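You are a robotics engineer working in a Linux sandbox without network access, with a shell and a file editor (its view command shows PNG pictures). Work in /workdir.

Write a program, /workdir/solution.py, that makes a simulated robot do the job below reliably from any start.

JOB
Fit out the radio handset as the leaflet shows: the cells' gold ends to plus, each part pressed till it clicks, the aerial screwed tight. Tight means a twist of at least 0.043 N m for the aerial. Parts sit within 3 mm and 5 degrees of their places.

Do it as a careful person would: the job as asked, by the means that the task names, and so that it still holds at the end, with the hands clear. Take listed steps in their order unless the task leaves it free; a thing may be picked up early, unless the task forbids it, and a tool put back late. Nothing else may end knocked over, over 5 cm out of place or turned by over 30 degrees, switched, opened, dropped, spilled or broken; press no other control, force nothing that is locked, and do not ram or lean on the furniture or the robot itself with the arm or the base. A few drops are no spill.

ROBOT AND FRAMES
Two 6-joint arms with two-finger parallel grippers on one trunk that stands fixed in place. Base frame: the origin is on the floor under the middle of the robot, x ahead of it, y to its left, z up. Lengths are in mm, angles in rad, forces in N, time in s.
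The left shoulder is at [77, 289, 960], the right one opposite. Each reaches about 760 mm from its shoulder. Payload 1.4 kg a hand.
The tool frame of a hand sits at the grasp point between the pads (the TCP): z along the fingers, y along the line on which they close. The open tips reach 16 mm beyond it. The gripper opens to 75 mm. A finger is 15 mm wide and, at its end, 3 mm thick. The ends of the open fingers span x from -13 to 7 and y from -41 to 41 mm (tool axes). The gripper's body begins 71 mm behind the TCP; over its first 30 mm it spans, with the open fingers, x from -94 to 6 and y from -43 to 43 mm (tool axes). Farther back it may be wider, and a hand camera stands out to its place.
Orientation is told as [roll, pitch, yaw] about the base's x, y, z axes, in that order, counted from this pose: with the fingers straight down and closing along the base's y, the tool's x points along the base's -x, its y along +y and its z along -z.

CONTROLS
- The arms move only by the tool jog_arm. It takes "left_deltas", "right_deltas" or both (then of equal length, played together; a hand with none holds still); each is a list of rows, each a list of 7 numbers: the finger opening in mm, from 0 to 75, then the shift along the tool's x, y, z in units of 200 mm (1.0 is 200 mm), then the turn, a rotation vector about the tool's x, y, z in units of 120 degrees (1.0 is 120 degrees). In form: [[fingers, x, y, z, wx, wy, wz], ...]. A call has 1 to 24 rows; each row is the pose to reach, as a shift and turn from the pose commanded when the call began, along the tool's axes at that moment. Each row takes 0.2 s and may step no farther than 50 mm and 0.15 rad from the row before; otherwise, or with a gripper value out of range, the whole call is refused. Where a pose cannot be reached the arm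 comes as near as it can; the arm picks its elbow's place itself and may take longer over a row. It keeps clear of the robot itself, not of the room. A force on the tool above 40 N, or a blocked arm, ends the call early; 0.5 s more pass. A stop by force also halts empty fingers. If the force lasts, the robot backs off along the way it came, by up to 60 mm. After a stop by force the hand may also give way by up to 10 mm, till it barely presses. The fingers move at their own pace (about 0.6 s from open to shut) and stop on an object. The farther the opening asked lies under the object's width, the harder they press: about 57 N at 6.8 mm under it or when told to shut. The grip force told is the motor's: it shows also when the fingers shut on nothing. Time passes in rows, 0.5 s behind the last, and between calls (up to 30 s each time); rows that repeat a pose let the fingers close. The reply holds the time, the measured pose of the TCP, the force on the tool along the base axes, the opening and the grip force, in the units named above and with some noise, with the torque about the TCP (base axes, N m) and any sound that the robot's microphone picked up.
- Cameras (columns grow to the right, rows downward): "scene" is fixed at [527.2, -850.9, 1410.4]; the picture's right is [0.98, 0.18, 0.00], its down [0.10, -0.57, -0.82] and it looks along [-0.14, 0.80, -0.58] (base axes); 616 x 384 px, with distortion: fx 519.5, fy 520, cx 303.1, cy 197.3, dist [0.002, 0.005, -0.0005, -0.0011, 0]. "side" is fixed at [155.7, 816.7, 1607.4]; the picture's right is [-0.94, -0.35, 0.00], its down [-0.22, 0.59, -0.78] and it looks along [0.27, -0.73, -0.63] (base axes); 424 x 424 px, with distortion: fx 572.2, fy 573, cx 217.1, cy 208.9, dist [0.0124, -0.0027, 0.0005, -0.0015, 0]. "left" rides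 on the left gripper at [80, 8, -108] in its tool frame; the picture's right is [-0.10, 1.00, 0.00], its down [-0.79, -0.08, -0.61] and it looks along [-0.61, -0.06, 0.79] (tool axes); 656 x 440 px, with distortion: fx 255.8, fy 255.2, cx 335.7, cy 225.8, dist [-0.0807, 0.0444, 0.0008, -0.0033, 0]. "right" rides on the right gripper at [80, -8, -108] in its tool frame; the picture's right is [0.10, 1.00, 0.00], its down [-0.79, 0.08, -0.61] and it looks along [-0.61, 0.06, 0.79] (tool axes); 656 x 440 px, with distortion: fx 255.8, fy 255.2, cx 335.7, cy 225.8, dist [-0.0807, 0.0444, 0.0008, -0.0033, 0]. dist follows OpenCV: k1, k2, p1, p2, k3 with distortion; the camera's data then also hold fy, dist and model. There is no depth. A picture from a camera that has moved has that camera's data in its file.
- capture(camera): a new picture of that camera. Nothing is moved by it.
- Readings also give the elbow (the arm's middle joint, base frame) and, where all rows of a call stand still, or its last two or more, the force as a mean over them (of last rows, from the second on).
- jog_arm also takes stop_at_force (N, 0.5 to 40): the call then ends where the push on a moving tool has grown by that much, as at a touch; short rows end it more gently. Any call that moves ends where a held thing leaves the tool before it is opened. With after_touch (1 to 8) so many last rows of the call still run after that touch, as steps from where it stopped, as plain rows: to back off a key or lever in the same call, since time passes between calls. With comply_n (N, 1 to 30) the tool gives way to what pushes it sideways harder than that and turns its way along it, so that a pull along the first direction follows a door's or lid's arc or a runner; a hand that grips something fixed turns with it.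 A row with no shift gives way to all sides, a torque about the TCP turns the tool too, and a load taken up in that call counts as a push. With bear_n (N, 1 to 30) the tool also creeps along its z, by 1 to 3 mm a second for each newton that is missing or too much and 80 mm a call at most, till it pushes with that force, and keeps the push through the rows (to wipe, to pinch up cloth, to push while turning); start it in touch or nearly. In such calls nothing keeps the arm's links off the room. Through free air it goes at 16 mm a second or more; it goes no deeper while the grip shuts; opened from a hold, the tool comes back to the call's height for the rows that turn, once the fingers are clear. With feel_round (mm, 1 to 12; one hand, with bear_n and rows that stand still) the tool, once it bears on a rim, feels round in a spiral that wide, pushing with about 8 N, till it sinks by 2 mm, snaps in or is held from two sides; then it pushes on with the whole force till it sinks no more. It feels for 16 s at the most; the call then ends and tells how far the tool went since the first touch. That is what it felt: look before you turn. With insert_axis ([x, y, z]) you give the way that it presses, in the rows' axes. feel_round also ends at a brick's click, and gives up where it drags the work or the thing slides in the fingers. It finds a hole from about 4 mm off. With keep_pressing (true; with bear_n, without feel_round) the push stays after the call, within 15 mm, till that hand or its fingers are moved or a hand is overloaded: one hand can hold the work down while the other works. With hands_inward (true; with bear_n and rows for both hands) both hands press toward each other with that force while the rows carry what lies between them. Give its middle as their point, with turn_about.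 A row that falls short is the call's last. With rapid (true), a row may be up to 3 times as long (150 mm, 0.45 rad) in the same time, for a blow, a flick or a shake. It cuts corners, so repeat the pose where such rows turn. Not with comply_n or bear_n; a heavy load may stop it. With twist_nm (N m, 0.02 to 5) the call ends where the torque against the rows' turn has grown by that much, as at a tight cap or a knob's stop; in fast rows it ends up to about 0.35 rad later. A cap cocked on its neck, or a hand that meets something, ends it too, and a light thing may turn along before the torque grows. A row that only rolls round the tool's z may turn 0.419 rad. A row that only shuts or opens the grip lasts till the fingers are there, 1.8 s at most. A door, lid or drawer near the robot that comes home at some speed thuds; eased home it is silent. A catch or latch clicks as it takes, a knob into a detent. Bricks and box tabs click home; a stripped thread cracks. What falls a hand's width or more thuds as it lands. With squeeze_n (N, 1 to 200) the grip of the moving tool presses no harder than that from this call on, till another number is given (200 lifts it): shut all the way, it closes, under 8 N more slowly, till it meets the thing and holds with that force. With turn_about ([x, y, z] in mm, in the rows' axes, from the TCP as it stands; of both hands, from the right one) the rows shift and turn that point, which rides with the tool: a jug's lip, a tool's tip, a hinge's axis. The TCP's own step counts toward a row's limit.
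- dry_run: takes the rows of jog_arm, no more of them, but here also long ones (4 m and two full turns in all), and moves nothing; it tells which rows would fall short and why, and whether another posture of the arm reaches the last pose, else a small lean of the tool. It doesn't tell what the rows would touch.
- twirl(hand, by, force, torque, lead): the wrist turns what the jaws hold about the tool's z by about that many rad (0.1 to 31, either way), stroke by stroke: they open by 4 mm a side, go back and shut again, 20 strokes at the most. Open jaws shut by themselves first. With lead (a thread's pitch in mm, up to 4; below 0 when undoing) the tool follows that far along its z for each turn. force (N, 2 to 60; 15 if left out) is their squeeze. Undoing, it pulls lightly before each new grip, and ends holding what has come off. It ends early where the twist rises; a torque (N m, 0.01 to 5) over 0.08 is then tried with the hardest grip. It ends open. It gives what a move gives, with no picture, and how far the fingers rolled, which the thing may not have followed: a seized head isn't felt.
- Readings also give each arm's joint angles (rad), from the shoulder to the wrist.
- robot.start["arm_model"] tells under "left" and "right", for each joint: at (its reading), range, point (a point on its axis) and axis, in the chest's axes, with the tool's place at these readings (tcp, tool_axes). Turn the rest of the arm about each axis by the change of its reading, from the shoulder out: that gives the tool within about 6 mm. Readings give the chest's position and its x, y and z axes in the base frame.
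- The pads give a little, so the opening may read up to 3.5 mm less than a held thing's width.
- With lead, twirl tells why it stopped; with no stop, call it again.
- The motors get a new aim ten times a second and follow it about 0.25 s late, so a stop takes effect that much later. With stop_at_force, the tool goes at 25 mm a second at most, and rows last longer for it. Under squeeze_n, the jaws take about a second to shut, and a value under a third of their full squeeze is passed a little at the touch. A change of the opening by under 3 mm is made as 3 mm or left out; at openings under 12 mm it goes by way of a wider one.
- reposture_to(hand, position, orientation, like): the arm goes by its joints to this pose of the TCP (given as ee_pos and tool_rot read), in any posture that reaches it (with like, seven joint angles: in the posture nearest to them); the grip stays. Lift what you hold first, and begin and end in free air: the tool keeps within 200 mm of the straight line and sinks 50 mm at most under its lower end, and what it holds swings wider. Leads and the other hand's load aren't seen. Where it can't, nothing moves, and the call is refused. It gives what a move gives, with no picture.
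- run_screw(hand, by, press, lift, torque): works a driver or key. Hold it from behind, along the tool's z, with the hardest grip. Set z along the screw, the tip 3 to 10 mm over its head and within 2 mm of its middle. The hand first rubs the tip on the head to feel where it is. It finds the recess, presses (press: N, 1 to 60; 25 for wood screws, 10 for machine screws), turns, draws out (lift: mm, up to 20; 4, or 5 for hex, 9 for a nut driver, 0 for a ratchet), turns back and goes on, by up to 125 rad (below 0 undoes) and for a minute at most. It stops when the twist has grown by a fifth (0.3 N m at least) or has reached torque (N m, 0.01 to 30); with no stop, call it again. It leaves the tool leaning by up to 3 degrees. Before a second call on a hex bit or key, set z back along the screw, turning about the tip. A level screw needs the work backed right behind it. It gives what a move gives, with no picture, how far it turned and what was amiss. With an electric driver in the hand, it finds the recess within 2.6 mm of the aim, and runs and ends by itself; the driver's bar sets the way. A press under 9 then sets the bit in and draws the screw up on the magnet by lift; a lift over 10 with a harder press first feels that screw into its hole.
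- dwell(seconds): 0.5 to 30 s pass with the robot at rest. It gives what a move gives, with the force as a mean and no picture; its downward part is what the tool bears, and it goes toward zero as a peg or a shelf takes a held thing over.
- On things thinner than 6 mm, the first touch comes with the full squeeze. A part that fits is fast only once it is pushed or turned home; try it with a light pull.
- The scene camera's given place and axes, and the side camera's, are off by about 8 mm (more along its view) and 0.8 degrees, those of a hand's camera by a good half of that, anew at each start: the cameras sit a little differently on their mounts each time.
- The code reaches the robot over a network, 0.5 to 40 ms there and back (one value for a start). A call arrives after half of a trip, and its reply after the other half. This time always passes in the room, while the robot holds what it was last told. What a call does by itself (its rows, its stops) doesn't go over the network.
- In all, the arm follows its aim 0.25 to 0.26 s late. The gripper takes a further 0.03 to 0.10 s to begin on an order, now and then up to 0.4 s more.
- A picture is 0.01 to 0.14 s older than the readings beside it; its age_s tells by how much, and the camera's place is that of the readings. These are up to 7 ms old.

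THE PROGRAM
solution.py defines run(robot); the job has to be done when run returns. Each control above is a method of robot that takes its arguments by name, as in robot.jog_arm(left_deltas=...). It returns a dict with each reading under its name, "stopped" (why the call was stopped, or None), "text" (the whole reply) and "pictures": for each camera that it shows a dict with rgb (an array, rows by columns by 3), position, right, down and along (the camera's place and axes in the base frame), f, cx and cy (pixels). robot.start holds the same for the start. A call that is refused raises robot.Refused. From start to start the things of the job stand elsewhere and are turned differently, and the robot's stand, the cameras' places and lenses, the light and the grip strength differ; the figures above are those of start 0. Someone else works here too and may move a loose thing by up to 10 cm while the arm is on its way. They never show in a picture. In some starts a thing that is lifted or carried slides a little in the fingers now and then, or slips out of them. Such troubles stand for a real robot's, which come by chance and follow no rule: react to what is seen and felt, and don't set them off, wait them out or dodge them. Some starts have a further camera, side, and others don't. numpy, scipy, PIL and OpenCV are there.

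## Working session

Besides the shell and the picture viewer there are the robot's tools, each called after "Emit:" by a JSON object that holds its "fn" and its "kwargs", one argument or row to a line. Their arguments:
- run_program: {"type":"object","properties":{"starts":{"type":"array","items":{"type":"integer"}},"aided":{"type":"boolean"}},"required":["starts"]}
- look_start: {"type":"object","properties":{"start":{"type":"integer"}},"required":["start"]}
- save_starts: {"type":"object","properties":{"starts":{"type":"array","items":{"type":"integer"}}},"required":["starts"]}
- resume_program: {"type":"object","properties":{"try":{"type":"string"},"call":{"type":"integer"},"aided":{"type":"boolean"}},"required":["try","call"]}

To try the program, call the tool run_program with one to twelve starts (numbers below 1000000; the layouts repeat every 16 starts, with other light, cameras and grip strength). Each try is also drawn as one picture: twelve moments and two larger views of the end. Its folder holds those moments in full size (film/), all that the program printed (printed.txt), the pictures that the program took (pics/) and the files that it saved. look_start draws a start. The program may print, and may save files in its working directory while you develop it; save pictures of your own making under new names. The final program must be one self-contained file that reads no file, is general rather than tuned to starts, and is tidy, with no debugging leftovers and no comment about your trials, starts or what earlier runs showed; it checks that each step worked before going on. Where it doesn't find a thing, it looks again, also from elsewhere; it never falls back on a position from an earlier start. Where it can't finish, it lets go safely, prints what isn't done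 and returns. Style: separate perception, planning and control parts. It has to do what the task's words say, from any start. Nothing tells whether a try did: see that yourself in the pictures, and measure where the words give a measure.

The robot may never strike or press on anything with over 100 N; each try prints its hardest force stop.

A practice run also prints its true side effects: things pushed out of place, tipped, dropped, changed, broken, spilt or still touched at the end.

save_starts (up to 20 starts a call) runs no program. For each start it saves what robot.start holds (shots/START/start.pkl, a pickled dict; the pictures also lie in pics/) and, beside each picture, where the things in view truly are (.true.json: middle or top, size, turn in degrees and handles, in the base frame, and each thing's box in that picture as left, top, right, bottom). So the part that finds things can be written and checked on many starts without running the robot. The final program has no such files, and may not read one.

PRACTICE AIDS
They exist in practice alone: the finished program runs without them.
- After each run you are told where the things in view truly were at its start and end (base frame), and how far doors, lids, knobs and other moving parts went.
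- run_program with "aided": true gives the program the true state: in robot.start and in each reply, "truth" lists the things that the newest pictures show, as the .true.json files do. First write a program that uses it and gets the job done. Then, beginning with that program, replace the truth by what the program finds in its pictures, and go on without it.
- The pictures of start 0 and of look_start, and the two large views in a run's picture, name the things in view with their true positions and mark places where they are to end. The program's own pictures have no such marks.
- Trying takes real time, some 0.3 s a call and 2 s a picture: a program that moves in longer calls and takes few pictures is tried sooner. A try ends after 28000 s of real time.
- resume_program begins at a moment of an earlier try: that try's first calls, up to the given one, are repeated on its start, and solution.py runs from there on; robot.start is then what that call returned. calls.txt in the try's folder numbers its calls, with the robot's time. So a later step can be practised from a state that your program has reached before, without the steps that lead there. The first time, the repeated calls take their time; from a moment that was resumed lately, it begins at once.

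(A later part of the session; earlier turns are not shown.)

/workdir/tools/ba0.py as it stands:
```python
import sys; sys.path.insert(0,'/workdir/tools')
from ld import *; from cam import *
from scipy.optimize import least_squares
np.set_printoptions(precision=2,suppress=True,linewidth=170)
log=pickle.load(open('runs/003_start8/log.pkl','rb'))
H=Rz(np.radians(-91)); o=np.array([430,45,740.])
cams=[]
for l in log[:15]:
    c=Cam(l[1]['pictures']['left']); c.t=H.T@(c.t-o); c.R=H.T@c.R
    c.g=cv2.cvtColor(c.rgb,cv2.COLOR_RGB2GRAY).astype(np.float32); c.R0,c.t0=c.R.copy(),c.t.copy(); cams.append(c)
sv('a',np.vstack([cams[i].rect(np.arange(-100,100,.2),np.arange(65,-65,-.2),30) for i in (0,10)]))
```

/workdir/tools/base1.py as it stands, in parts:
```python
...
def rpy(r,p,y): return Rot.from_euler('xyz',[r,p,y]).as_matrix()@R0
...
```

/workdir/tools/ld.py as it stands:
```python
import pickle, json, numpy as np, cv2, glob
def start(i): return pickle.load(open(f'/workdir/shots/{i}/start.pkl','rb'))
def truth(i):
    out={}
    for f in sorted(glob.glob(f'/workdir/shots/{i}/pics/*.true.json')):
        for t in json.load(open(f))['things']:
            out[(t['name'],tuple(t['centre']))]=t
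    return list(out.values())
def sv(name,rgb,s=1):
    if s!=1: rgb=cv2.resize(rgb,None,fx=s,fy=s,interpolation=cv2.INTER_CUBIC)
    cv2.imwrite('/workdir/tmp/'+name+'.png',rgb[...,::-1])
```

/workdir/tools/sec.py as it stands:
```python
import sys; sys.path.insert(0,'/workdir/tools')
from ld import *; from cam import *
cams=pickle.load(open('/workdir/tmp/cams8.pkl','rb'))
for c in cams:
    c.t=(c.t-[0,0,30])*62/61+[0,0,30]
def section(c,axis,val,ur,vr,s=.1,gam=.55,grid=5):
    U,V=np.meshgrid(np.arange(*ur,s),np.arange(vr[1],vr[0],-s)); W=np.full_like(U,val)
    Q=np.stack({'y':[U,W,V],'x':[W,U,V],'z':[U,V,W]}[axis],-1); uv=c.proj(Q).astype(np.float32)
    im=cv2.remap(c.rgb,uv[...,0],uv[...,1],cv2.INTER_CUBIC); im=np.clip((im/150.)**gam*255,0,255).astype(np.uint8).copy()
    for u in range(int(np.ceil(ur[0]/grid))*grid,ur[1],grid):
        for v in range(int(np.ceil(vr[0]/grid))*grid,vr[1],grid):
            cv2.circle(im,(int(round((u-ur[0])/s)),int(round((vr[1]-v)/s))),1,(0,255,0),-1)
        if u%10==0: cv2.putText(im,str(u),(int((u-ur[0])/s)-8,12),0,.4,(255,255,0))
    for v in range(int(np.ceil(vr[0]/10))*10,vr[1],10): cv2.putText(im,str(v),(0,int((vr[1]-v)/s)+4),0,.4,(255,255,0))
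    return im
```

View /workdir/tmp/a.png

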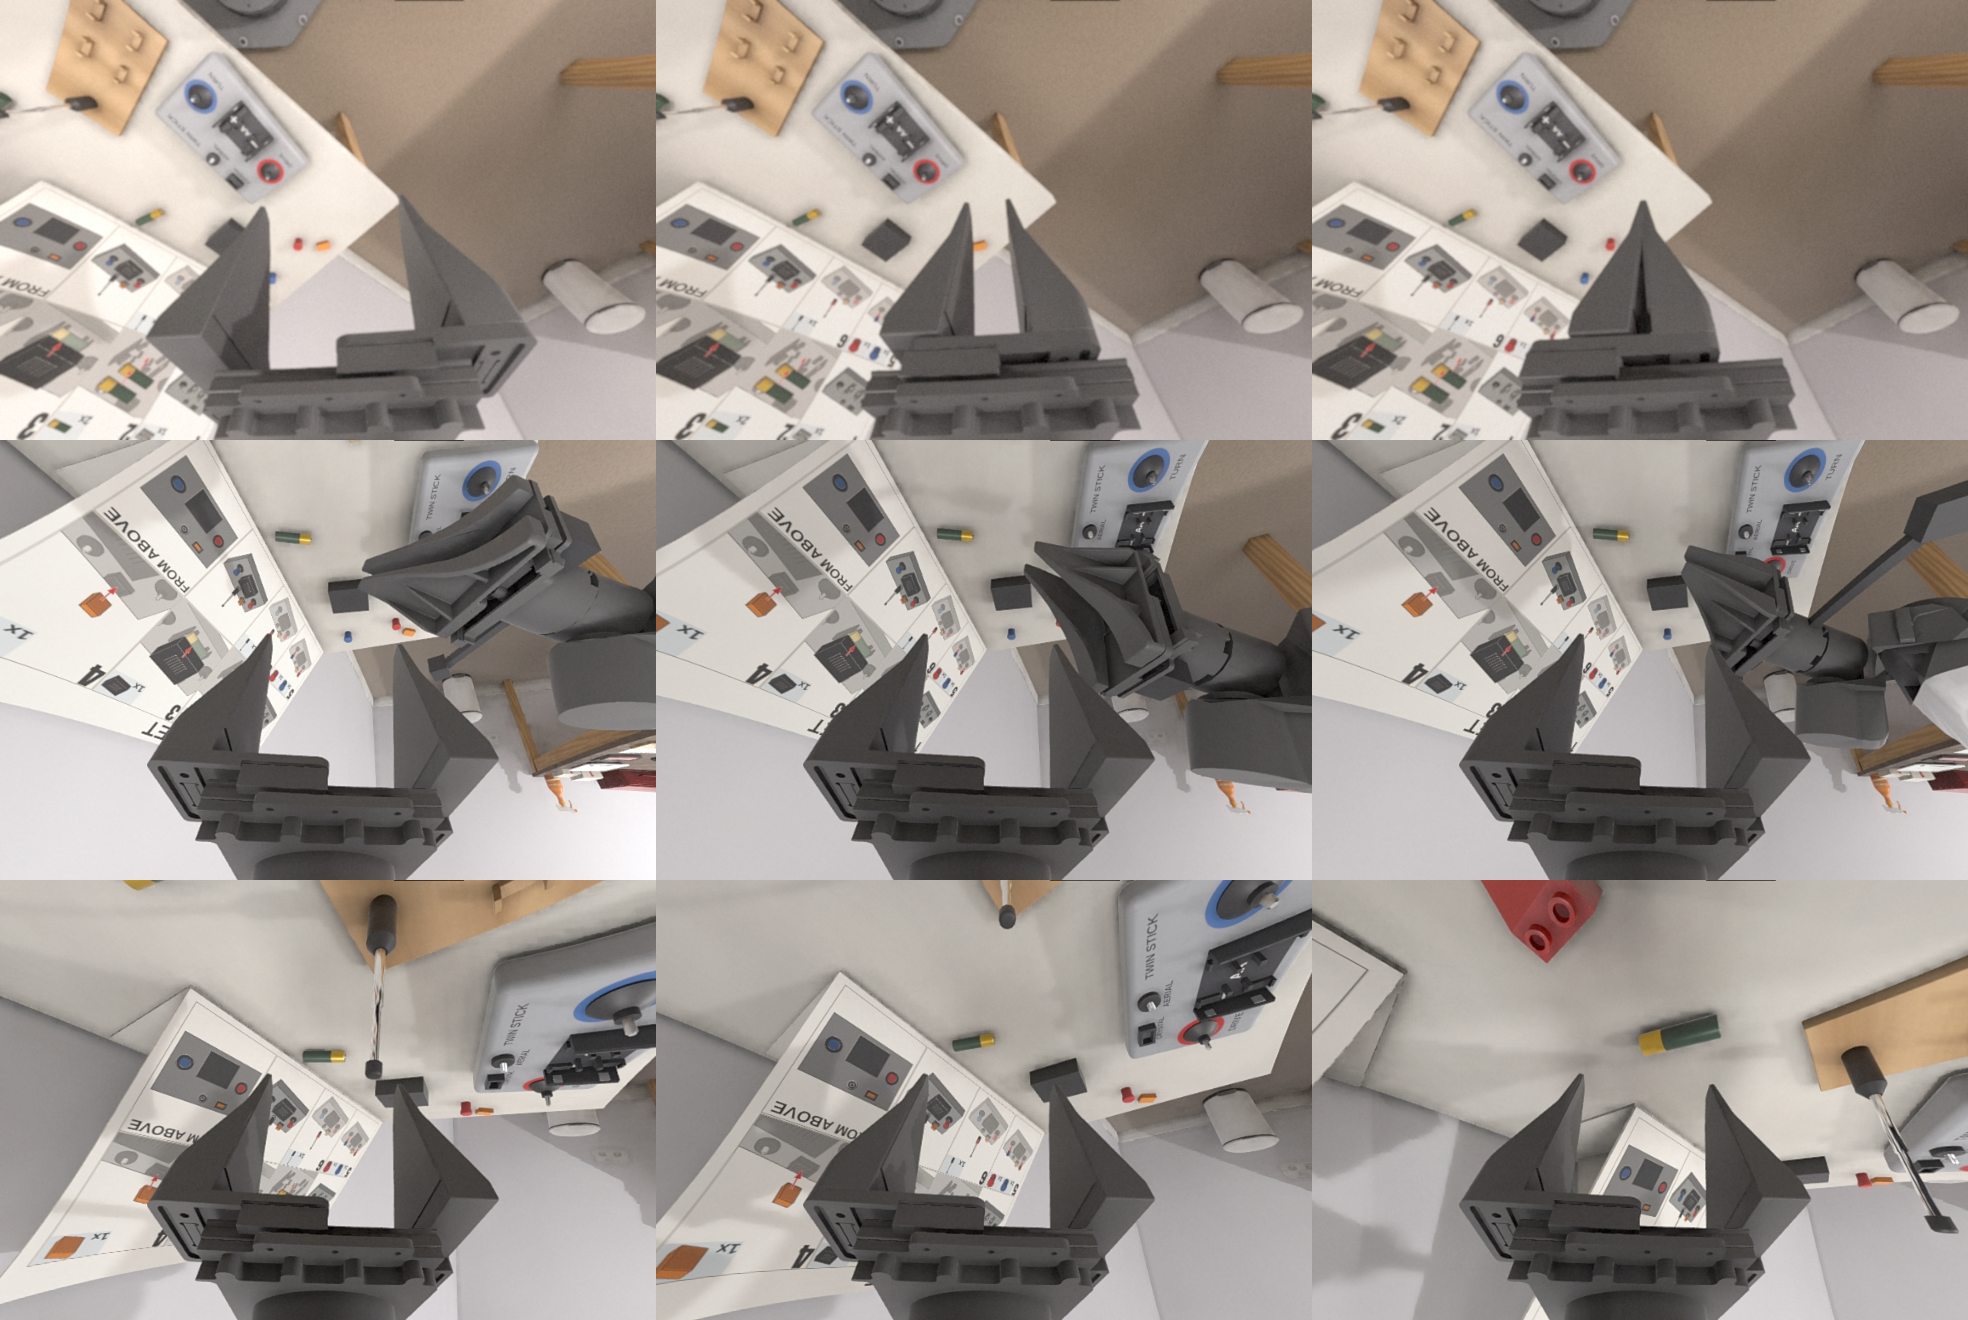

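```bash
cd /workdir; cat > /tmp/a.py <<'E'
exec(open('/workdir/tools/sec.py').read())
from base1 import rpy
def toolcam(pic,r,side):
    c=Cam(pic); p,R=np.array(r[side+'_ee_pos']),rpy(*r[side+'_tool_rot']); c.t=R.T@(c.t-p); c.R=R.T@c.R; return c
for i in range(16):
    s=start(i); print(i,[toolcam(s['pictures'][k],s,k).t.round(1) for k in ('left','right')], s['pictures']['left']['f'],s['pictures']['left']['cx'],s['pictures']['left']['cy'])
pics=pickle.load(open('runs/010_start12/log.pkl','rb'))
cs=[toolcam(p[1]['pictures']['left'],p[2],'left') for p in pics[:4]]
a=[section(cs[3],'x',7,(-35,35),(-60,25),s=.14,gam=1),section(cs[2],'x',7,(-35,35),(-60,25),s=.14,gam=1),section(cs[0],'y',37.5,(-70,20),(-60,25),s=.14,gam=1)]
c=Cam(pics[6][1]['pictures']['right']); r=pics[6][2]; p,R=np.array(r['left_ee_pos']),rpy(*r['left_tool_rot']); c.t=R.T@(c.t-p); c.R=R.T@c.R; print(c.t)
b=[section(c,'y',np.sign(c.t[1])*10,(-120,110),(-150,40),s=.3,gam=1,grid=10)]
c=Cam(pics[4][1]['pictures']['right']); r=pics[4][2]; p,R=np.array(r['left_ee_pos']),rpy(*r['left_tool_rot']); c.t=R.T@(c.t-p); c.R=R.T@c.R; print(c.t)
b+=[section(c,'y',np.sign(c.t[1])*10,(-120,110),(-150,40),s=.3,gam=1,grid=10)]
a=np.hstack(a); b=np.hstack(b); b=np.pad(b,((0,0),(0,a.shape[1]-b.shape[1]),(0,0)))
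sv('a',np.vstack([a,b]))
E
python3 /tmp/a.py
```

```text
0 [array([  81. ,    8.4, -106.9]), array([  80. ,   -7.3, -108.2])] 255.8 335.7 225.8
1 [array([  80.9,    8.5, -106.5]), array([  80.5,   -7.4, -108.1])] 255.8 335.7 225.8
2 [array([  80.6,    8.4, -106.6]), array([  80.3,   -7.3, -108. ])] 255.8 335.7 225.8
3 [array([  80.7,    8.4, -106.7]), array([  80.1,   -7.3, -108.3])] 255.8 335.7 225.8
4 [array([  80.8,    8.8, -106.6]), array([  80.1,   -7.3, -108.2])] 255.8 335.7 225.8
5 [array([  80.8,    8.5, -106.8]), array([  80.2,   -7.3, -108.1])] 255.8 335.7 225.8
6 [array([  80.8,    8.6, -106.6]), array([  80.1,   -7.3, -108.3])] 255.8 335.7 225.8
7 [array([  80.7,    8.9, -106.8]), array([  80.1,   -7.4, -107.9])] 255.8 335.7 225.8
8 [array([  80.9,    8.4, -106.8]), array([  80.2,   -7.5, -108.3])] 255.8 335.7 225.8
9 [array([  81.1,    8.7, -106.7]), array([  80.2,   -7.6, -108.4])] 255.8 335.7 225.8
10 [array([  80.5,    8.8, -106.7]), array([  79.8,   -7.3, -108.1])] 255.8 335.7 225.8
11 [array([  80.9,    8.8, -106.5]), array([  79.8,   -7.6, -108.1])] 255.8 335.7 225.8
12 [array([  80.8,    8.3, -106.9]), array([  80.1,   -7.4, -108.1])] 255.8 335.7 225.8
13 [array([  79. ,    8.7, -104.4]), array([  80.1,   -7.6, -108.4])] 255.8 335.7 225.8
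14 [array([  80.8,    8.6, -106.7]), array([  80.1,   -7.5, -108.1])] 255.8 335.7 225.8
15 [array([  80.9,    8.5, -106.6]), array([  80.4,   -7.3, -108.3])] 255.8 335.7 225.8
[  85.32 -169.69   50.73]
[-124.13  159.88   45.36]
```

View /workdir/tmp/a.png

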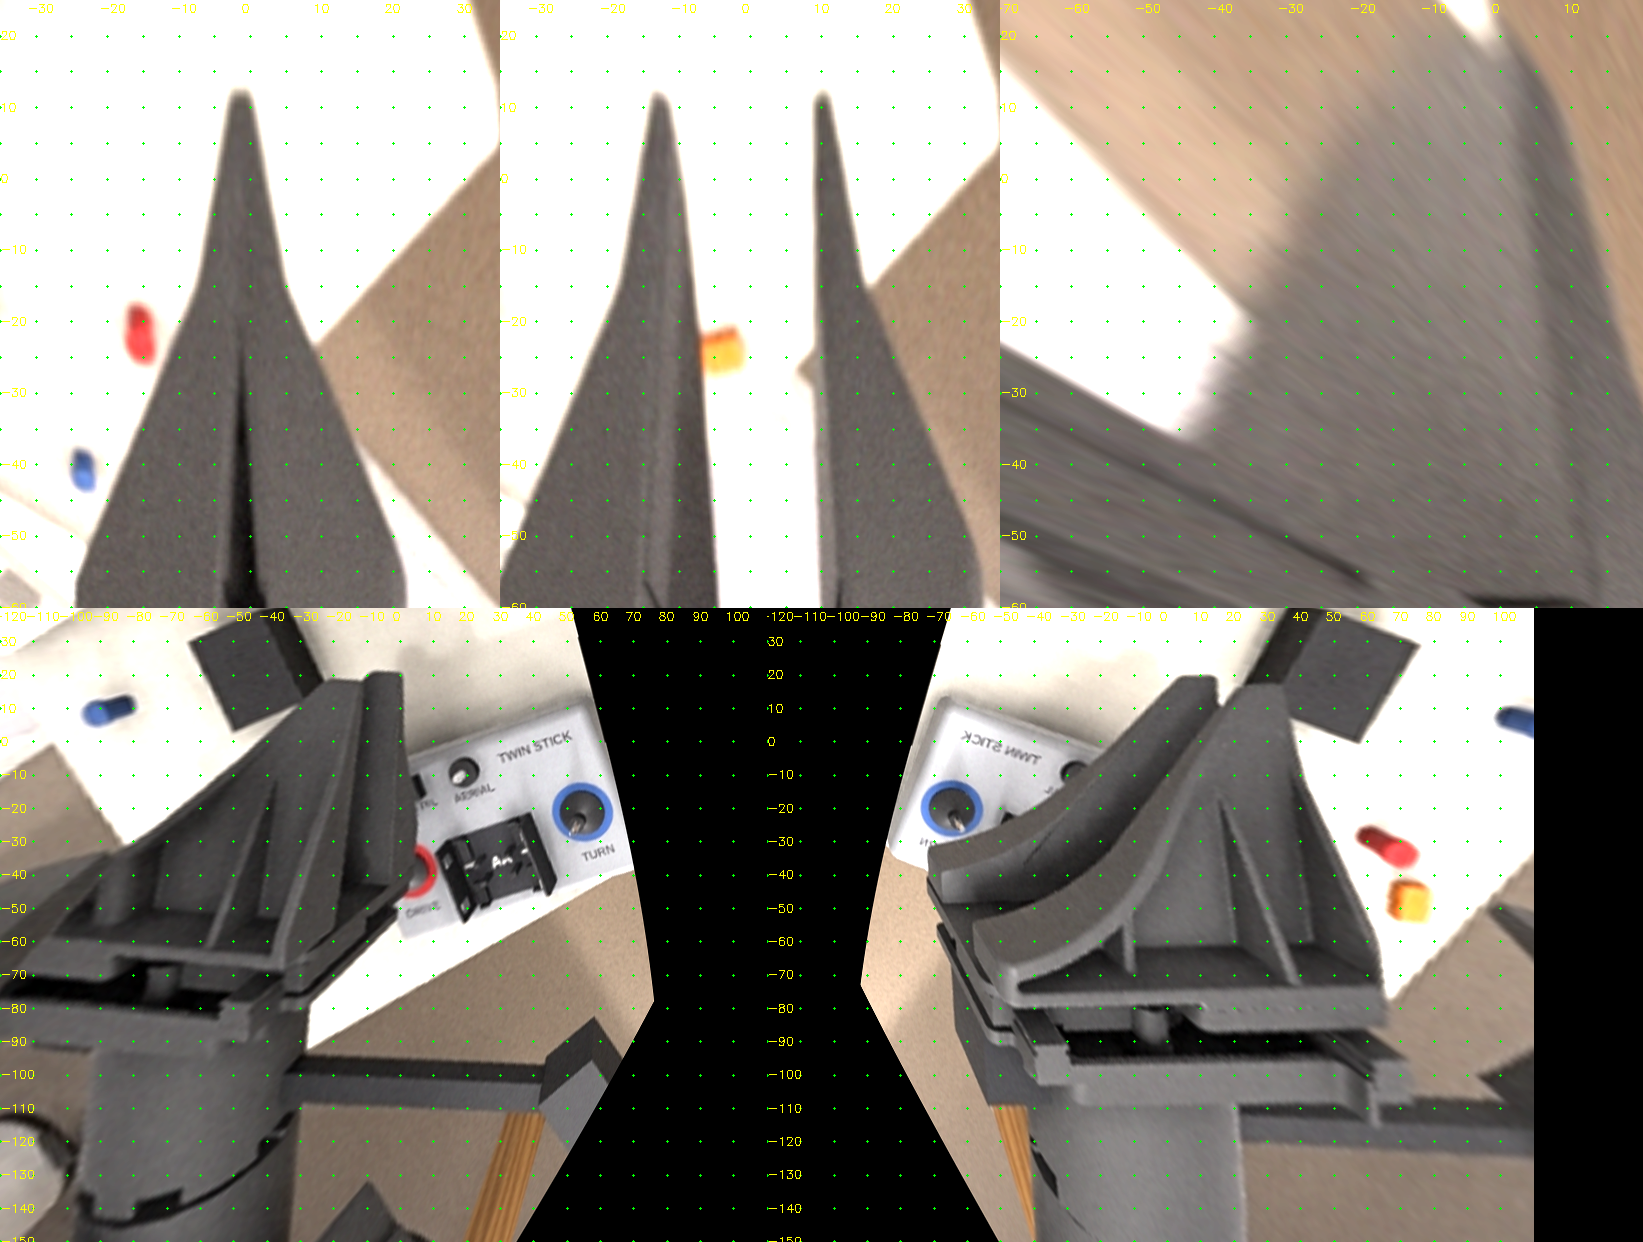

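```bash
cd /workdir; ls; ls tools runs; cat tools/base1.py; cat tools/base2.py; cat tools/cam.py; cat tools/ld.py
```

```text
pics
runs
shots
solution.py
start0
tmp
tools
runs:
002_start0
003_start8
004_start4
005_start4
006_start4
007_start4
008_start4
009_start12
010_start12

tools:
ba0.py
ba1.py
base0.py
base1.py
base2.py
cam.py
kin0.py
ld.py
sec.py
import numpy as np, cv2, pickle, os
from scipy.spatial.transform import Rotation as Rot
np.set_printoptions(precision=2,suppress=True,linewidth=170)
R0=np.diag([-1.,1,-1])
def rpy(r,p,y): return Rot.from_euler('xyz',[r,p,y]).as_matrix()@R0
def torpy(R): return Rot.from_matrix(R@R0).as_euler('xyz')
def rv(v): return Rot.from_rotvec(v).as_matrix()
def lg(R): return Rot.from_matrix(R).as_rotvec()
LO=np.array([-2.58,-1.535,0.035,-1.535,0.035,-2.059]);HI=np.array([3.01,2.059,3.054,1.535,3.106,2.059])
def ik(side,p,R):
    sg=1 if side=='left' else -1
    x,z=R[:,0],R[:,2]
    w=np.asarray(p)-44*x-166.3*z-np.array([60,300*sg,960])
    az=np.arctan2(w[1],w[0]); e=np.array([np.cos(az),np.sin(az),0]); n=np.array([-e[1],e[0],0])
    pitch=np.arctan2(-z[2],z@e); u=np.cos(pitch)*e-np.sin(pitch)*np.array([0,0,1.])
    w4=w-74*u; r,h=w4@e-20,w4[2]; d=np.hypot(r,h); L1,L2=264,np.hypot(245,60)
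    c=(d*d-L1*L1-L2*L2)/(2*L1*L2)
    if c>1: return None
    b=np.arccos(c); q1=np.arctan2(r,h)-np.arctan2(L2*np.sin(b),L1+L2*np.cos(b)); q3=b+np.arctan2(60,245)
    q4=pitch-(q1+q3-np.pi/2); yaw=np.arcsin(z@n)
    dn=np.cross(n,u)
    roll=np.arctan2(np.cross(dn,x)@z,dn@x)
    return np.array([-sg*az,q1,q3,q4,np.pi/2+sg*yaw,-sg*roll])
def ok(side,p,R,m=0.03):
    q=ik(side,p,R)
    return q is not None and (q>LO+m).all() and (q<HI-m).all() and q[2]>0.45
class Arm:
    def __init__(s,robot,side):
        s.robot,s.side=robot,side; s.r=robot.start
        s.p,s.R=s.meas(); s.w=s.r[side+'_width']
    def meas(s): return np.array(s.r[s.side+'_ee_pos'],float), rpy(*s.r[s.side+'_tool_rot'])
    def q(s): return np.delete(s.r[s.side+'_joint angles'],2)
    def go(s,p=None,R=None,w=None,step=40,astep=0.14,hold=0,**kw):
        p=s.p if p is None else np.array(p,float); R=s.R if R is None else R
        if w is not None: s.w=w
        v=lg(s.R.T@R)
        n=int(max(1,np.ceil(np.linalg.norm(p-s.p)/step),np.ceil(np.linalg.norm(v)/astep)))
        poses=[(s.p+(p-s.p)*k/n, s.R@rv(v*k/n)) for k in range(1,n+1)]+[(p,R)]*hold
        if not all(ok(s.side,*a,m=0.0) for a in poses): print('UNREACH',p,[ik(s.side,*a) for a in poses if not ok(s.side,*a,m=0)][0]); return None
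        while poses:
            part,poses=poses[:24],poses[24:]
            rows=[[s.w,*(s.R.T@(a-s.p)/200),*(lg(s.R.T@b)/np.radians(120))] for a,b in part]
            s.r=s.robot.jog_arm(**{s.side+'_deltas':[[float(x) for x in r] for r in rows]},**kw)
            s.p,s.R=part[-1]
            for k in s.r:
                if 'reach' in k: print(k,s.r[k])
            if s.r['stopped']: print('STOP',s.r['stopped']); break
        return s.r
    def jump(s,p,R):
        s.r=s.robot.reposture_to(hand=s.side,position=[float(x) for x in p],orientation=[float(x) for x in torpy(R)])
        s.p,s.R=np.array(p,float),R
        return s.r
def dump(name,obj): pickle.dump(obj,open(name+'.pkl','wb'))
from_=None
def fk(side,q):
    sg=1 if side=='left' else -1
    pts=np.array([[60,300*sg,960],[80,300*sg,960],[80,300*sg,1224],[325,300*sg,1284],[399,300*sg,1284],[434.3,300*sg,1284.]])
    ax=np.array([[0,0,-sg],[0,1,0],[0,1,0],[0,1,0],[0,0,sg],[-sg,0,0.]])
    d=np.asarray(q)-[0,0,np.pi/2,0,np.pi/2,0]
    R=np.eye(3); t=np.zeros(3); A=[];P=[]
    for j in range(6):
        A.append(R@ax[j]); P.append(R@pts[j]+t)
        Rj=rv(ax[j]*d[j]); t=t+R@(pts[j]-Rj@pts[j]); R=R@Rj
    return R@np.array([565.3,300*sg,1240])+t, R@np.array([[0,0,1],[0,1,0],[-1,0,0.]]), np.array(A), np.array(P)
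def jac(side,q):
    p,_,A,P=fk(side,q); return np.vstack([np.cross(A,p-P).T,A.T])
class JArm:
    def __init__(s,robot,side):
        s.robot,s.side=robot,side; s.take(robot.start); s.c=s.q.copy(); s.w=75; s.log=[]
        s.lag=np.array([[8,26,13,18,12,14],[-8,-26,-23,-16,-12,-14]])/1000
    def take(s,r):
        s.r=r; s.p=np.array(r[s.side+'_ee_pos'],float); s.R=rpy(*r[s.side+'_tool_rot']); s.q=ik(s.side,s.p,s.R); s.F=np.array(r[s.side+'_force'])
    def jump(s,p,R):
        s.take(s.robot.reposture_to(hand=s.side,position=[float(x) for x in p],orientation=[float(x) for x in torpy(R)])); s.c=ik(s.side,p,R)
    def play(s,qs,tag='',**kw):
        p0,R0_,_,_=fk(s.side,s.c); rows=[]
        for q in qs:
            p,R,_,_=fk(s.side,q); rows.append([float(x) for x in [s.w,*(R0_.T@(p-p0)/200),*(lg(R0_.T@R)/np.radians(120))]])
        s.take(s.robot.jog_arm(**{s.side+'_deltas':rows},**kw)); s.c=np.array(qs[-1])
        s.log.append((tag,s.c,s.q,s.r))
        for k in s.r:
            if 'reach' in k: print(k,s.r[k])
        if s.r['stopped']: print('STOP',s.r['stopped'])
    def ramp(s,c,n=4,hold=1,**kw):
        a,b=fk(s.side,s.c),fk(s.side,c)
        n=min(22,max(n,int(np.linalg.norm(a[0]-b[0])/25)+1,int(np.linalg.norm(lg(a[1].T@b[1]))/.08)+1))
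        t=np.arange(1,n+1)/n; t=1-(1-t)**1.5
        s.play([s.c+(c-s.c)*k for k in t]+[c]*hold,**kw)
    def servo(s,p,R,tol=.4,n=8):
        qt=ik(s.side,p,R); lever=np.array([450,450,350,240,170,80]); errs=[]
        for it in range(n):
            e=qt-s.q; act=abs(e)*lever>tol*.7; sg=(e<0).astype(int); c=s.c.copy(); q0=s.q.copy()
            c[act]=(qt+s.lag[sg,range(6)])[act]
            s.ramp(c,tag='servo')
            for j in np.where(act)[0]:
                d=1-2*sg[j]; moved=(s.q[j]-q0[j])*d
                if moved>.001 or moved>.5*abs(e[j]): s.lag[sg[j],j]+=(.7 if abs(e[j])<.05 else 0)*(c[j]-s.q[j]-s.lag[sg[j],j])
                else: s.lag[sg[j],j]+=d*.002
            errs.append(np.linalg.norm(s.p-p))
            if errs[-1]<tol: break
        print('servo',np.array(errs),'rot',np.degrees(lg(s.R@R.T)),(s.lag*1000).round().ravel())
import numpy as np, cv2
from scipy.spatial.transform import Rotation as Rot
class Cam:
    def __init__(s,d):
        s.rgb=d['rgb']; s.t=np.array(d['position'],float); R=np.array([d['right'],d['down'],d['along']],float).T
        u,_,vt=np.linalg.svd(R); s.R=u@vt
        s.fx,s.fy,s.cx,s.cy=d['f'],d.get('fy',d['f']),d['cx'],d['cy']; s.dist=np.array(d['dist'],float)
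    def proj(s,P,R=None,t=None):
        R=s.R if R is None else R; t=s.t if t is None else t
        c=(np.asarray(P,float)-t)@R; z=np.maximum(c[...,2],1e-3); x=c[...,0]/z; y=c[...,1]/z
        k1,k2,p1,p2,k3=s.dist; r2=np.minimum(x*x+y*y,9); g=1+r2*(k1+r2*(k2+r2*k3))
        return np.stack([s.fx*(x*g+2*p1*x*y+p2*(r2+2*x*x))+s.cx, s.fy*(y*g+p1*(r2+2*y*y)+2*p2*x*y)+s.cy],-1)
    def ray(s,uv):
        uv=np.asarray(uv,float); K=np.array([[s.fx,0,s.cx],[0,s.fy,s.cy],[0,0,1]])
        n=cv2.undistortPointsIter(uv.reshape(-1,1,2),K,s.dist,None,None,(3,30,1e-8)).reshape(uv.shape)
        return np.concatenate([n,np.ones(n.shape[:-1]+(1,))],-1)@s.R.T
    def plane(s,uv,z):
        d=s.ray(uv); return s.t+d*((z-s.t[2])/d[...,2])[...,None]
    def rect(s,xs,ys,z,img=None):
        X,Y=np.meshgrid(xs,ys); uv=s.proj(np.stack([X,Y,np.full_like(X,z)],-1)).astype(np.float32)
        return cv2.remap(s.rgb if img is None else img,uv[...,0],uv[...,1],cv2.INTER_CUBIC)
def Rz(a): return Rot.from_euler('z',a).as_matrix()
import pickle, json, numpy as np, cv2, glob
def start(i): return pickle.load(open(f'/workdir/shots/{i}/start.pkl','rb'))
def truth(i):
    out={}
    for f in sorted(glob.glob(f'/workdir/shots/{i}/pics/*.true.json')):
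        for t in json.load(open(f))['things']:
            out[(t['name'],tuple(t['centre']))]=t
    return list(out.values())
def sv(name,rgb,s=1):
    if s!=1: rgb=cv2.resize(rgb,None,fx=s,fy=s,interpolation=cv2.INTER_CUBIC)
    cv2.imwrite('/workdir/tmp/'+name+'.png',rgb[...,::-1])
```

View /workdir/start0/pics/000_scene.png

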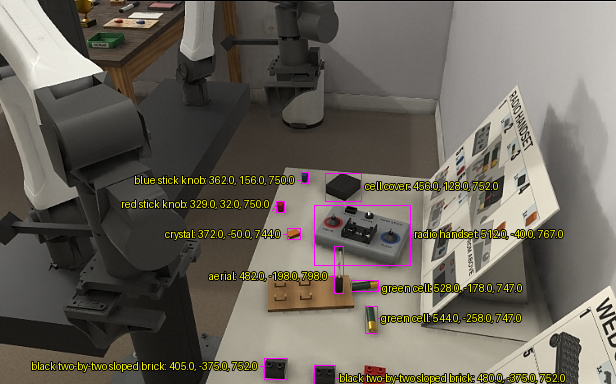

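```bash
cd /workdir; ls tmp | head -100; cat tools/ba1.py; cat tools/sec.py; python3 -c "
import sys; sys.path.insert(0,'tools')
from ld import *
for t in truth(8): print(t)
"
```

```text
a.png
b.png
cams8.pkl
left0.png
left1.png
right0.png
right1.png
scene0.png
scene1.png
side0.png
side1.png
exec(open('/workdir/tools/ba0.py').read())
from scipy.ndimage import map_coordinates, gaussian_filter1d
px=lambda u,v:(u*.2-100,65-v*.2)
F={'CRY':(px(250,181),(9,3.2)),'STAL':(px(325,181),(9,3.2)),'AERIAL':(px(488,196),(15,4)),'TWIN':(px(657,121),(12,4.5)),'STICK':(px(785,121),(14,4.5)),'DRIVE':(px(182,502),(13,4.5)),'TURN':(px(796,509),(12,4.5)),
 'minus':(px(391,413),(6.5,3)),'AA':(px(488,428),(8,5)),'plus':(px(584,425),(6,6))}
names=list(F); P=np.array([[*F[n][0],30.] for n in names]); S=[F[n][1] for n in names]
RC=np.array([px(186,361),px(794,365)]); RR=19.
st=.25
def patch(c,p,h,m=0): return c.rect(p[0]+np.arange(-h[0]-m,h[0]+m+.01,st),p[1]-np.arange(-h[1]-m,h[1]+m+.01,st),p[2],c.g)
T=[patch(cams[0],p,h) for p,h in zip(P,S)]
def match(c,i,m):
    a=patch(c,P[i],S[i],m); r=cv2.matchTemplate(a,T[i],cv2.TM_CCOEFF_NORMED); _,v,_,(x,y)=cv2.minMaxLoc(r)
    if not(0<x<r.shape[1]-1 and 0<y<r.shape[0]-1): return None
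    sub=lambda a,b,c:(a-c)/(2*(a-2*b+c))
    dx=(x+sub(*r[y,x-1:x+2]))*st-m; dy=-((y+sub(*r[y-1:y+2,x]))*st-m)
    if (a[y:y+T[i].shape[0],x:x+T[i].shape[1]]==0).any(): return None
    return v,c.proj(P[i]+[dx,dy,0])
def ring(c,k,m):
    f=c.rgb.astype(np.float32); ch=(f[...,0]-f[...,1]) if k==0 else (f[...,2]-f[...,0])
    a=np.linspace(0,2*np.pi,40,endpoint=False); r=RR+np.arange(-m,m,.1)
    Q=np.stack([RC[k,0]+np.outer(np.cos(a),r),RC[k,1]+np.outer(np.sin(a),r),np.full((40,len(r)),30.)],-1); uv=c.proj(Q)
    v=map_coordinates(ch,[uv[...,1],uv[...,0]],order=1,cval=np.nan); g=-gaussian_filter1d(v,6,axis=1,order=1); out=[]
    for i in range(40):
        if np.isnan(g[i]).any(): continue
        j=g[i].argmax()
        if g[i,j]>1.0 and 3<j<len(r)-4: out.append(uv[i,j])
    return np.array(out).reshape(-1,2)
for it,m in enumerate([10,6,3,2,2,2]):
    obs=[];ro=[]
    for ci,c in enumerate(cams):
        for i in range(len(P)):
            r=match(c,i,m)
            if r and r[0]>0.72: obs.append((ci,i,r[1]))
        if it>0:
            for k in (0,1): ro.append((ci,k,ring(c,k,min(m,3))))
    def unpack(x):
        for ci,c in enumerate(cams): c.R=Rot.from_rotvec(x[ci*6:ci*6+3]).as_matrix()@c.R0; c.t=c.t0+x[ci*6+3:ci*6+6]
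        y=x[90:]; P=y[:30].reshape(-1,3).copy(); P[:7,2]=30; P[7:,2]=y[23]
        return P,y[30:34].reshape(2,2),y[34]
    def res(x):
        P_,RC_,RR_=unpack(x); r=[(cams[ci].proj(P_[i])-uv)*2 for ci,i,uv in obs]
        for ci,k,uv in ro:
            if len(uv): r.append((np.linalg.norm(cams[ci].plane(uv,30)[:,:2]-RC_[k],axis=1)-RR_)*1.5)
        c=x[:90].reshape(-1,6); r+= [(c[:,:3]/.2).ravel(),(c[:,3:]/30).ravel(),(x[90:]-x0[90:])*(0.01 if it else 3)]
        if it: r.append((RC_-[[-61,-8],[61,-8]]).ravel()*20)
        return np.concatenate(r)
    if it==0: x0=np.r_[np.zeros(90),P.ravel(),RC.ravel(),RR]; x=x0.copy()
    if it==1:
        sh=np.array([0,-8])-RC.mean(0); x[93-3:120].reshape(-1,3)[:,:2]+=sh; x[120:124].reshape(2,2)[:]+=sh; x[:90].reshape(-1,6)[:,3:5]+=sh
    s=least_squares(res,x,loss='soft_l1',x_scale='jac',max_nfev=25); x=s.x; P,RC,RR=unpack(x)
    print(it,len(obs),np.sqrt(np.mean(s.fun**2)),np.median(abs(s.fun)),RR)
    if it>=2:
        T=[np.mean([(lambda a:(a-a.mean())/a.std())(patch(cams[ci],P[i],S[i])) for ci,j,_ in obs if j==i],0).astype(np.float32) for i in range(len(P))]
for n,p in zip(names,P): print(n,p)
for c,l in zip(cams,log): print(l[0],np.degrees(Rot.from_matrix(c.R@c.R0.T).as_rotvec()),c.t-c.t0,c.t)
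pickle.dump(cams,open('tmp/cams8.pkl','wb'))
st_=np.array([c.rect(np.arange(-100,100,.2),np.arange(65,-65,-.2),30) for c in cams]).astype(float); st_[st_.sum(-1)==0]=np.nan
sv('a',np.nan_to_num(np.nanmedian(st_,0)).astype(np.uint8))
import sys; sys.path.insert(0,'/workdir/tools')
from ld import *; from cam import *
cams=pickle.load(open('/workdir/tmp/cams8.pkl','rb'))
for c in cams:
    c.t=(c.t-[0,0,30])*62/61+[0,0,30]
def section(c,axis,val,ur,vr,s=.1,gam=.55,grid=5):
    U,V=np.meshgrid(np.arange(*ur,s),np.arange(vr[1],vr[0],-s)); W=np.full_like(U,val)
    Q=np.stack({'y':[U,W,V],'x':[W,U,V],'z':[U,V,W]}[axis],-1); uv=c.proj(Q).astype(np.float32)
    im=cv2.remap(c.rgb,uv[...,0],uv[...,1],cv2.INTER_CUBIC); im=np.clip((im/150.)**gam*255,0,255).astype(np.uint8).copy()
    for u in range(int(np.ceil(ur[0]/grid))*grid,ur[1],grid):
        for v in range(int(np.ceil(vr[0]/grid))*grid,vr[1],grid):
            cv2.circle(im,(int(round((u-ur[0])/s)),int(round((vr[1]-v)/s))),1,(0,255,0),-1)
        if u%10==0: cv2.putText(im,str(u),(int((u-ur[0])/s)-8,12),0,.4,(255,255,0))
    for v in range(int(np.ceil(vr[0]/10))*10,vr[1],10): cv2.putText(im,str(v),(0,int((vr[1]-v)/s)+4),0,.4,(255,255,0))
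    return im
{'name': 'radio handset', 'centre': [433.0, 53.0, 767.0], 'size': [170.0, 112.0, 54.0], 'yaw': -86.0, 'tilt': 0, 'foot_top_z': [740.0, 794.0], 'box': [135, 247, 225, 313]}
{'name': 'green cell', 'centre': [618.0, 7.0, 747.0], 'size': [50.0, 14.0, 14.0], 'yaw': 82.0, 'tilt': 90, 'foot_top_z': [740.0, 754.0], 'box': [252, 252, 270, 269]}
{'name': 'green cell', 'centre': [599.0, 83.0, 747.0], 'size': [50.0, 14.0, 14.0], 'yaw': -134.0, 'tilt': 0, 'foot_top_z': [740.0, 754.0], 'box': [229, 238, 237, 256]}
{'name': 'cell cover', 'centre': [386.0, 208.0, 752.0], 'size': [65.0, 54.0, 23.0], 'yaw': 85.0, 'tilt': 0, 'foot_top_z': [740.0, 763.0], 'box': [109, 238, 141, 267]}
{'name': 'crystal', 'centre': [485.0, 185.0, 744.0], 'size': [16.0, 8.0, 24.0], 'yaw': 42.0, 'tilt': 90, 'foot_top_z': [740.0, 748.0], 'box': [164, 241, 173, 248]}
{'name': 'red stick knob', 'centre': [549.0, -35.0, 750.0], 'size': [18.0, 18.0, 20.0], 'yaw': -169.0, 'tilt': 0, 'foot_top_z': [740.0, 760.0], 'box': [245, 275, 253, 286]}
{'name': 'blue stick knob', 'centre': [523.0, 110.0, 750.0], 'size': [18.0, 18.0, 20.0], 'yaw': -114.0, 'tilt': 0, 'foot_top_z': [740.0, 760.0], 'box': [195, 246, 203, 257]}
{'name': 'aerial', 'centre': [471.0, -90.0, 798.0], 'size': [15.0, 15.0, 100.0], 'yaw': -90.0, 'tilt': 0, 'foot_top_z': [748.0, 848.0], 'box': [233, 269, 241, 312]}
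{'name': 'cell holder', 'centre': [419.0, -90.0, 750.0], 'size': [76.0, 150.0, 20.0], 'yaw': -90.0, 'tilt': 0, 'foot_top_z': [740.0, 759.0], 'box': [172, 296, 257, 353]}
{'name': 'black two-by-two sloped brick', 'centre': [405.0, -275.0, 752.0], 'size': [32.0, 32.0, 23.0], 'yaw': 94.0, 'tilt': 0, 'foot_top_z': [740.0, 763.0], 'box': [261, 376, 288, 400]}
{'name': 'black two-by-two sloped brick', 'centre': [480.0, -275.0, 752.0], 'size': [32.0, 32.0, 23.0], 'yaw': 97.0, 'tilt': 0, 'foot_top_z': [740.0, 763.0], 'box': [293, 356, 320, 378]}
{'name': 'yellow two-by-two sloped brick', 'centre': [405.0, -365.0, 752.0], 'size': [32.0, 32.0, 23.0], 'yaw': 87.0, 'tilt': 0, 'foot_top_z': [740.0, 763.0], 'box': [298, 411, 327, 426]}
{'name': 'red two-by-two sloped brick', 'centre': [555.0, -275.0, 752.0], 'size': [32.0, 32.0, 23.0], 'yaw': -90.0, 'tilt': 0, 'foot_top_z': [740.0, 763.0], 'box': [323, 334, 348, 359]}
{'name': 'red two-by-two sloped brick', 'centre': [480.0, -365.0, 752.0], 'size': [32.0, 32.0, 23.0], 'yaw': 92.0, 'tilt': 0, 'foot_top_z': [740.0, 763.0], 'box': [331, 389, 359, 413]}
```

```bash
cd /workdir; python3 -c "
import sys; sys.path.insert(0,'tools')
from ld import *
import numpy as np
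log=pickle.load(open('runs/003_start8/log.pkl','rb'))
ims=[l[1]['pictures']['left']['rgb'] for l in log]
print([l[0] for l in log])
sel=[0,3,7,11,15,19]
M=np.vstack([np.hstack([ims[i] for i in sel[k*2:k*2+2]]) for k in range(3)])
sv('a',M)
"
python3 - <<'E'
import sys; sys.path.insert(0,'/workdir/tools')
from ld import *
import matplotlib
E
python3 - <<'E'
import sys; sys.path.insert(0,'/workdir/tools')
from ld import *
W=330;H=430
M=np.full((4*H,4*W,3),255,np.uint8)
for i in range(16):
    im=np.full((H*2,W*2,3),255,np.uint8)
    f=lambda p:(int((380-p[1])*0.9),int((780-p[0])*1.1))
    for t in truth(i):
        c=np.array(t['centre']);s=t['size'];a=np.radians(t['yaw'])
        if 'brick' in t['name']: col=(150,150,150)
        else: col={'radio handset':(0,0,0),'green cell':(0,160,0),'cell cover':(60,60,60),'crystal':(255,140,0),'red stick knob':(255,0,0),'blue stick knob':(0,0,255),'aerial':(200,0,200),'cell holder':(160,110,40)}.get(t['name'],(0,200,200))
        if t['name']=='crystal': s=[16,24]
        R=np.array([[np.cos(a),-np.sin(a)],[np.sin(a),np.cos(a)]])
        pts=[f(c[:2]+R@np.array([u*s[0]/2,v*s[1]/2])) for u,v in [(1,1),(1,-1),(-1,-1),(-1,1)]]
        cv2.polylines(im,[np.array(pts)],True,col,2)
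        if t['name']=='radio handset':
            cv2.circle(im,f(c[:2]+R@[62,-8]),10,(0,0,255),2);cv2.circle(im,f(c[:2]+R@[-62,-8]),10,(255,0,0),2);cv2.circle(im,f(c[:2]+R@[0,41.5]),5,(200,0,200),2)
    for y in (300,-300): cv2.circle(im,f((60,y)),8,(0,0,0),-1); cv2.ellipse(im,f((60,y)),(int(500*.9),int(500*1.1)),0,0,360,(200,200,200),1)
    cv2.putText(im,str(i),(10,40),0,1.2,(0,0,0),2)
    M[(i//4)*H:(i//4+1)*H,(i%4)*W:(i%4+1)*W]=cv2.resize(im,(W,H),interpolation=cv2.INTER_AREA)
sv('b',M)
E
```

```text
[('hs', -140, -10), ('hs', -140, 10), ('hs', -140, 30), ('hs', -100, -10), ('hs', -100, 10), ('hs', -100, 30), ('hs', -60, 10), ('hs', -60, 30), ('hs', -20, 10), ('hs', -20, 30), ('hs', 20, 10), ('hs', 20, 30), ('hs', 60, -10), ('hs', 60, 10), ('hs', 60, 30), ('crystal', -90, 25), ('crystal', -30, 25), ('crystal', 40, 25), ('cell cover', -90, 25), ('cell cover', -30, 25), ('cell cover', 40, 25), ('blue stick knob', -90, 25), ('blue stick knob', -30, 25), ('blue stick knob', 40, 25)]Traceback (most recent call last):
  File "<stdin>", line 3, in <module>
ModuleNotFoundError: No module named 'matplotlib'
Traceback (most recent call last):
  File "<stdin>", line 9, in <module>
KeyError: 'size'
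```

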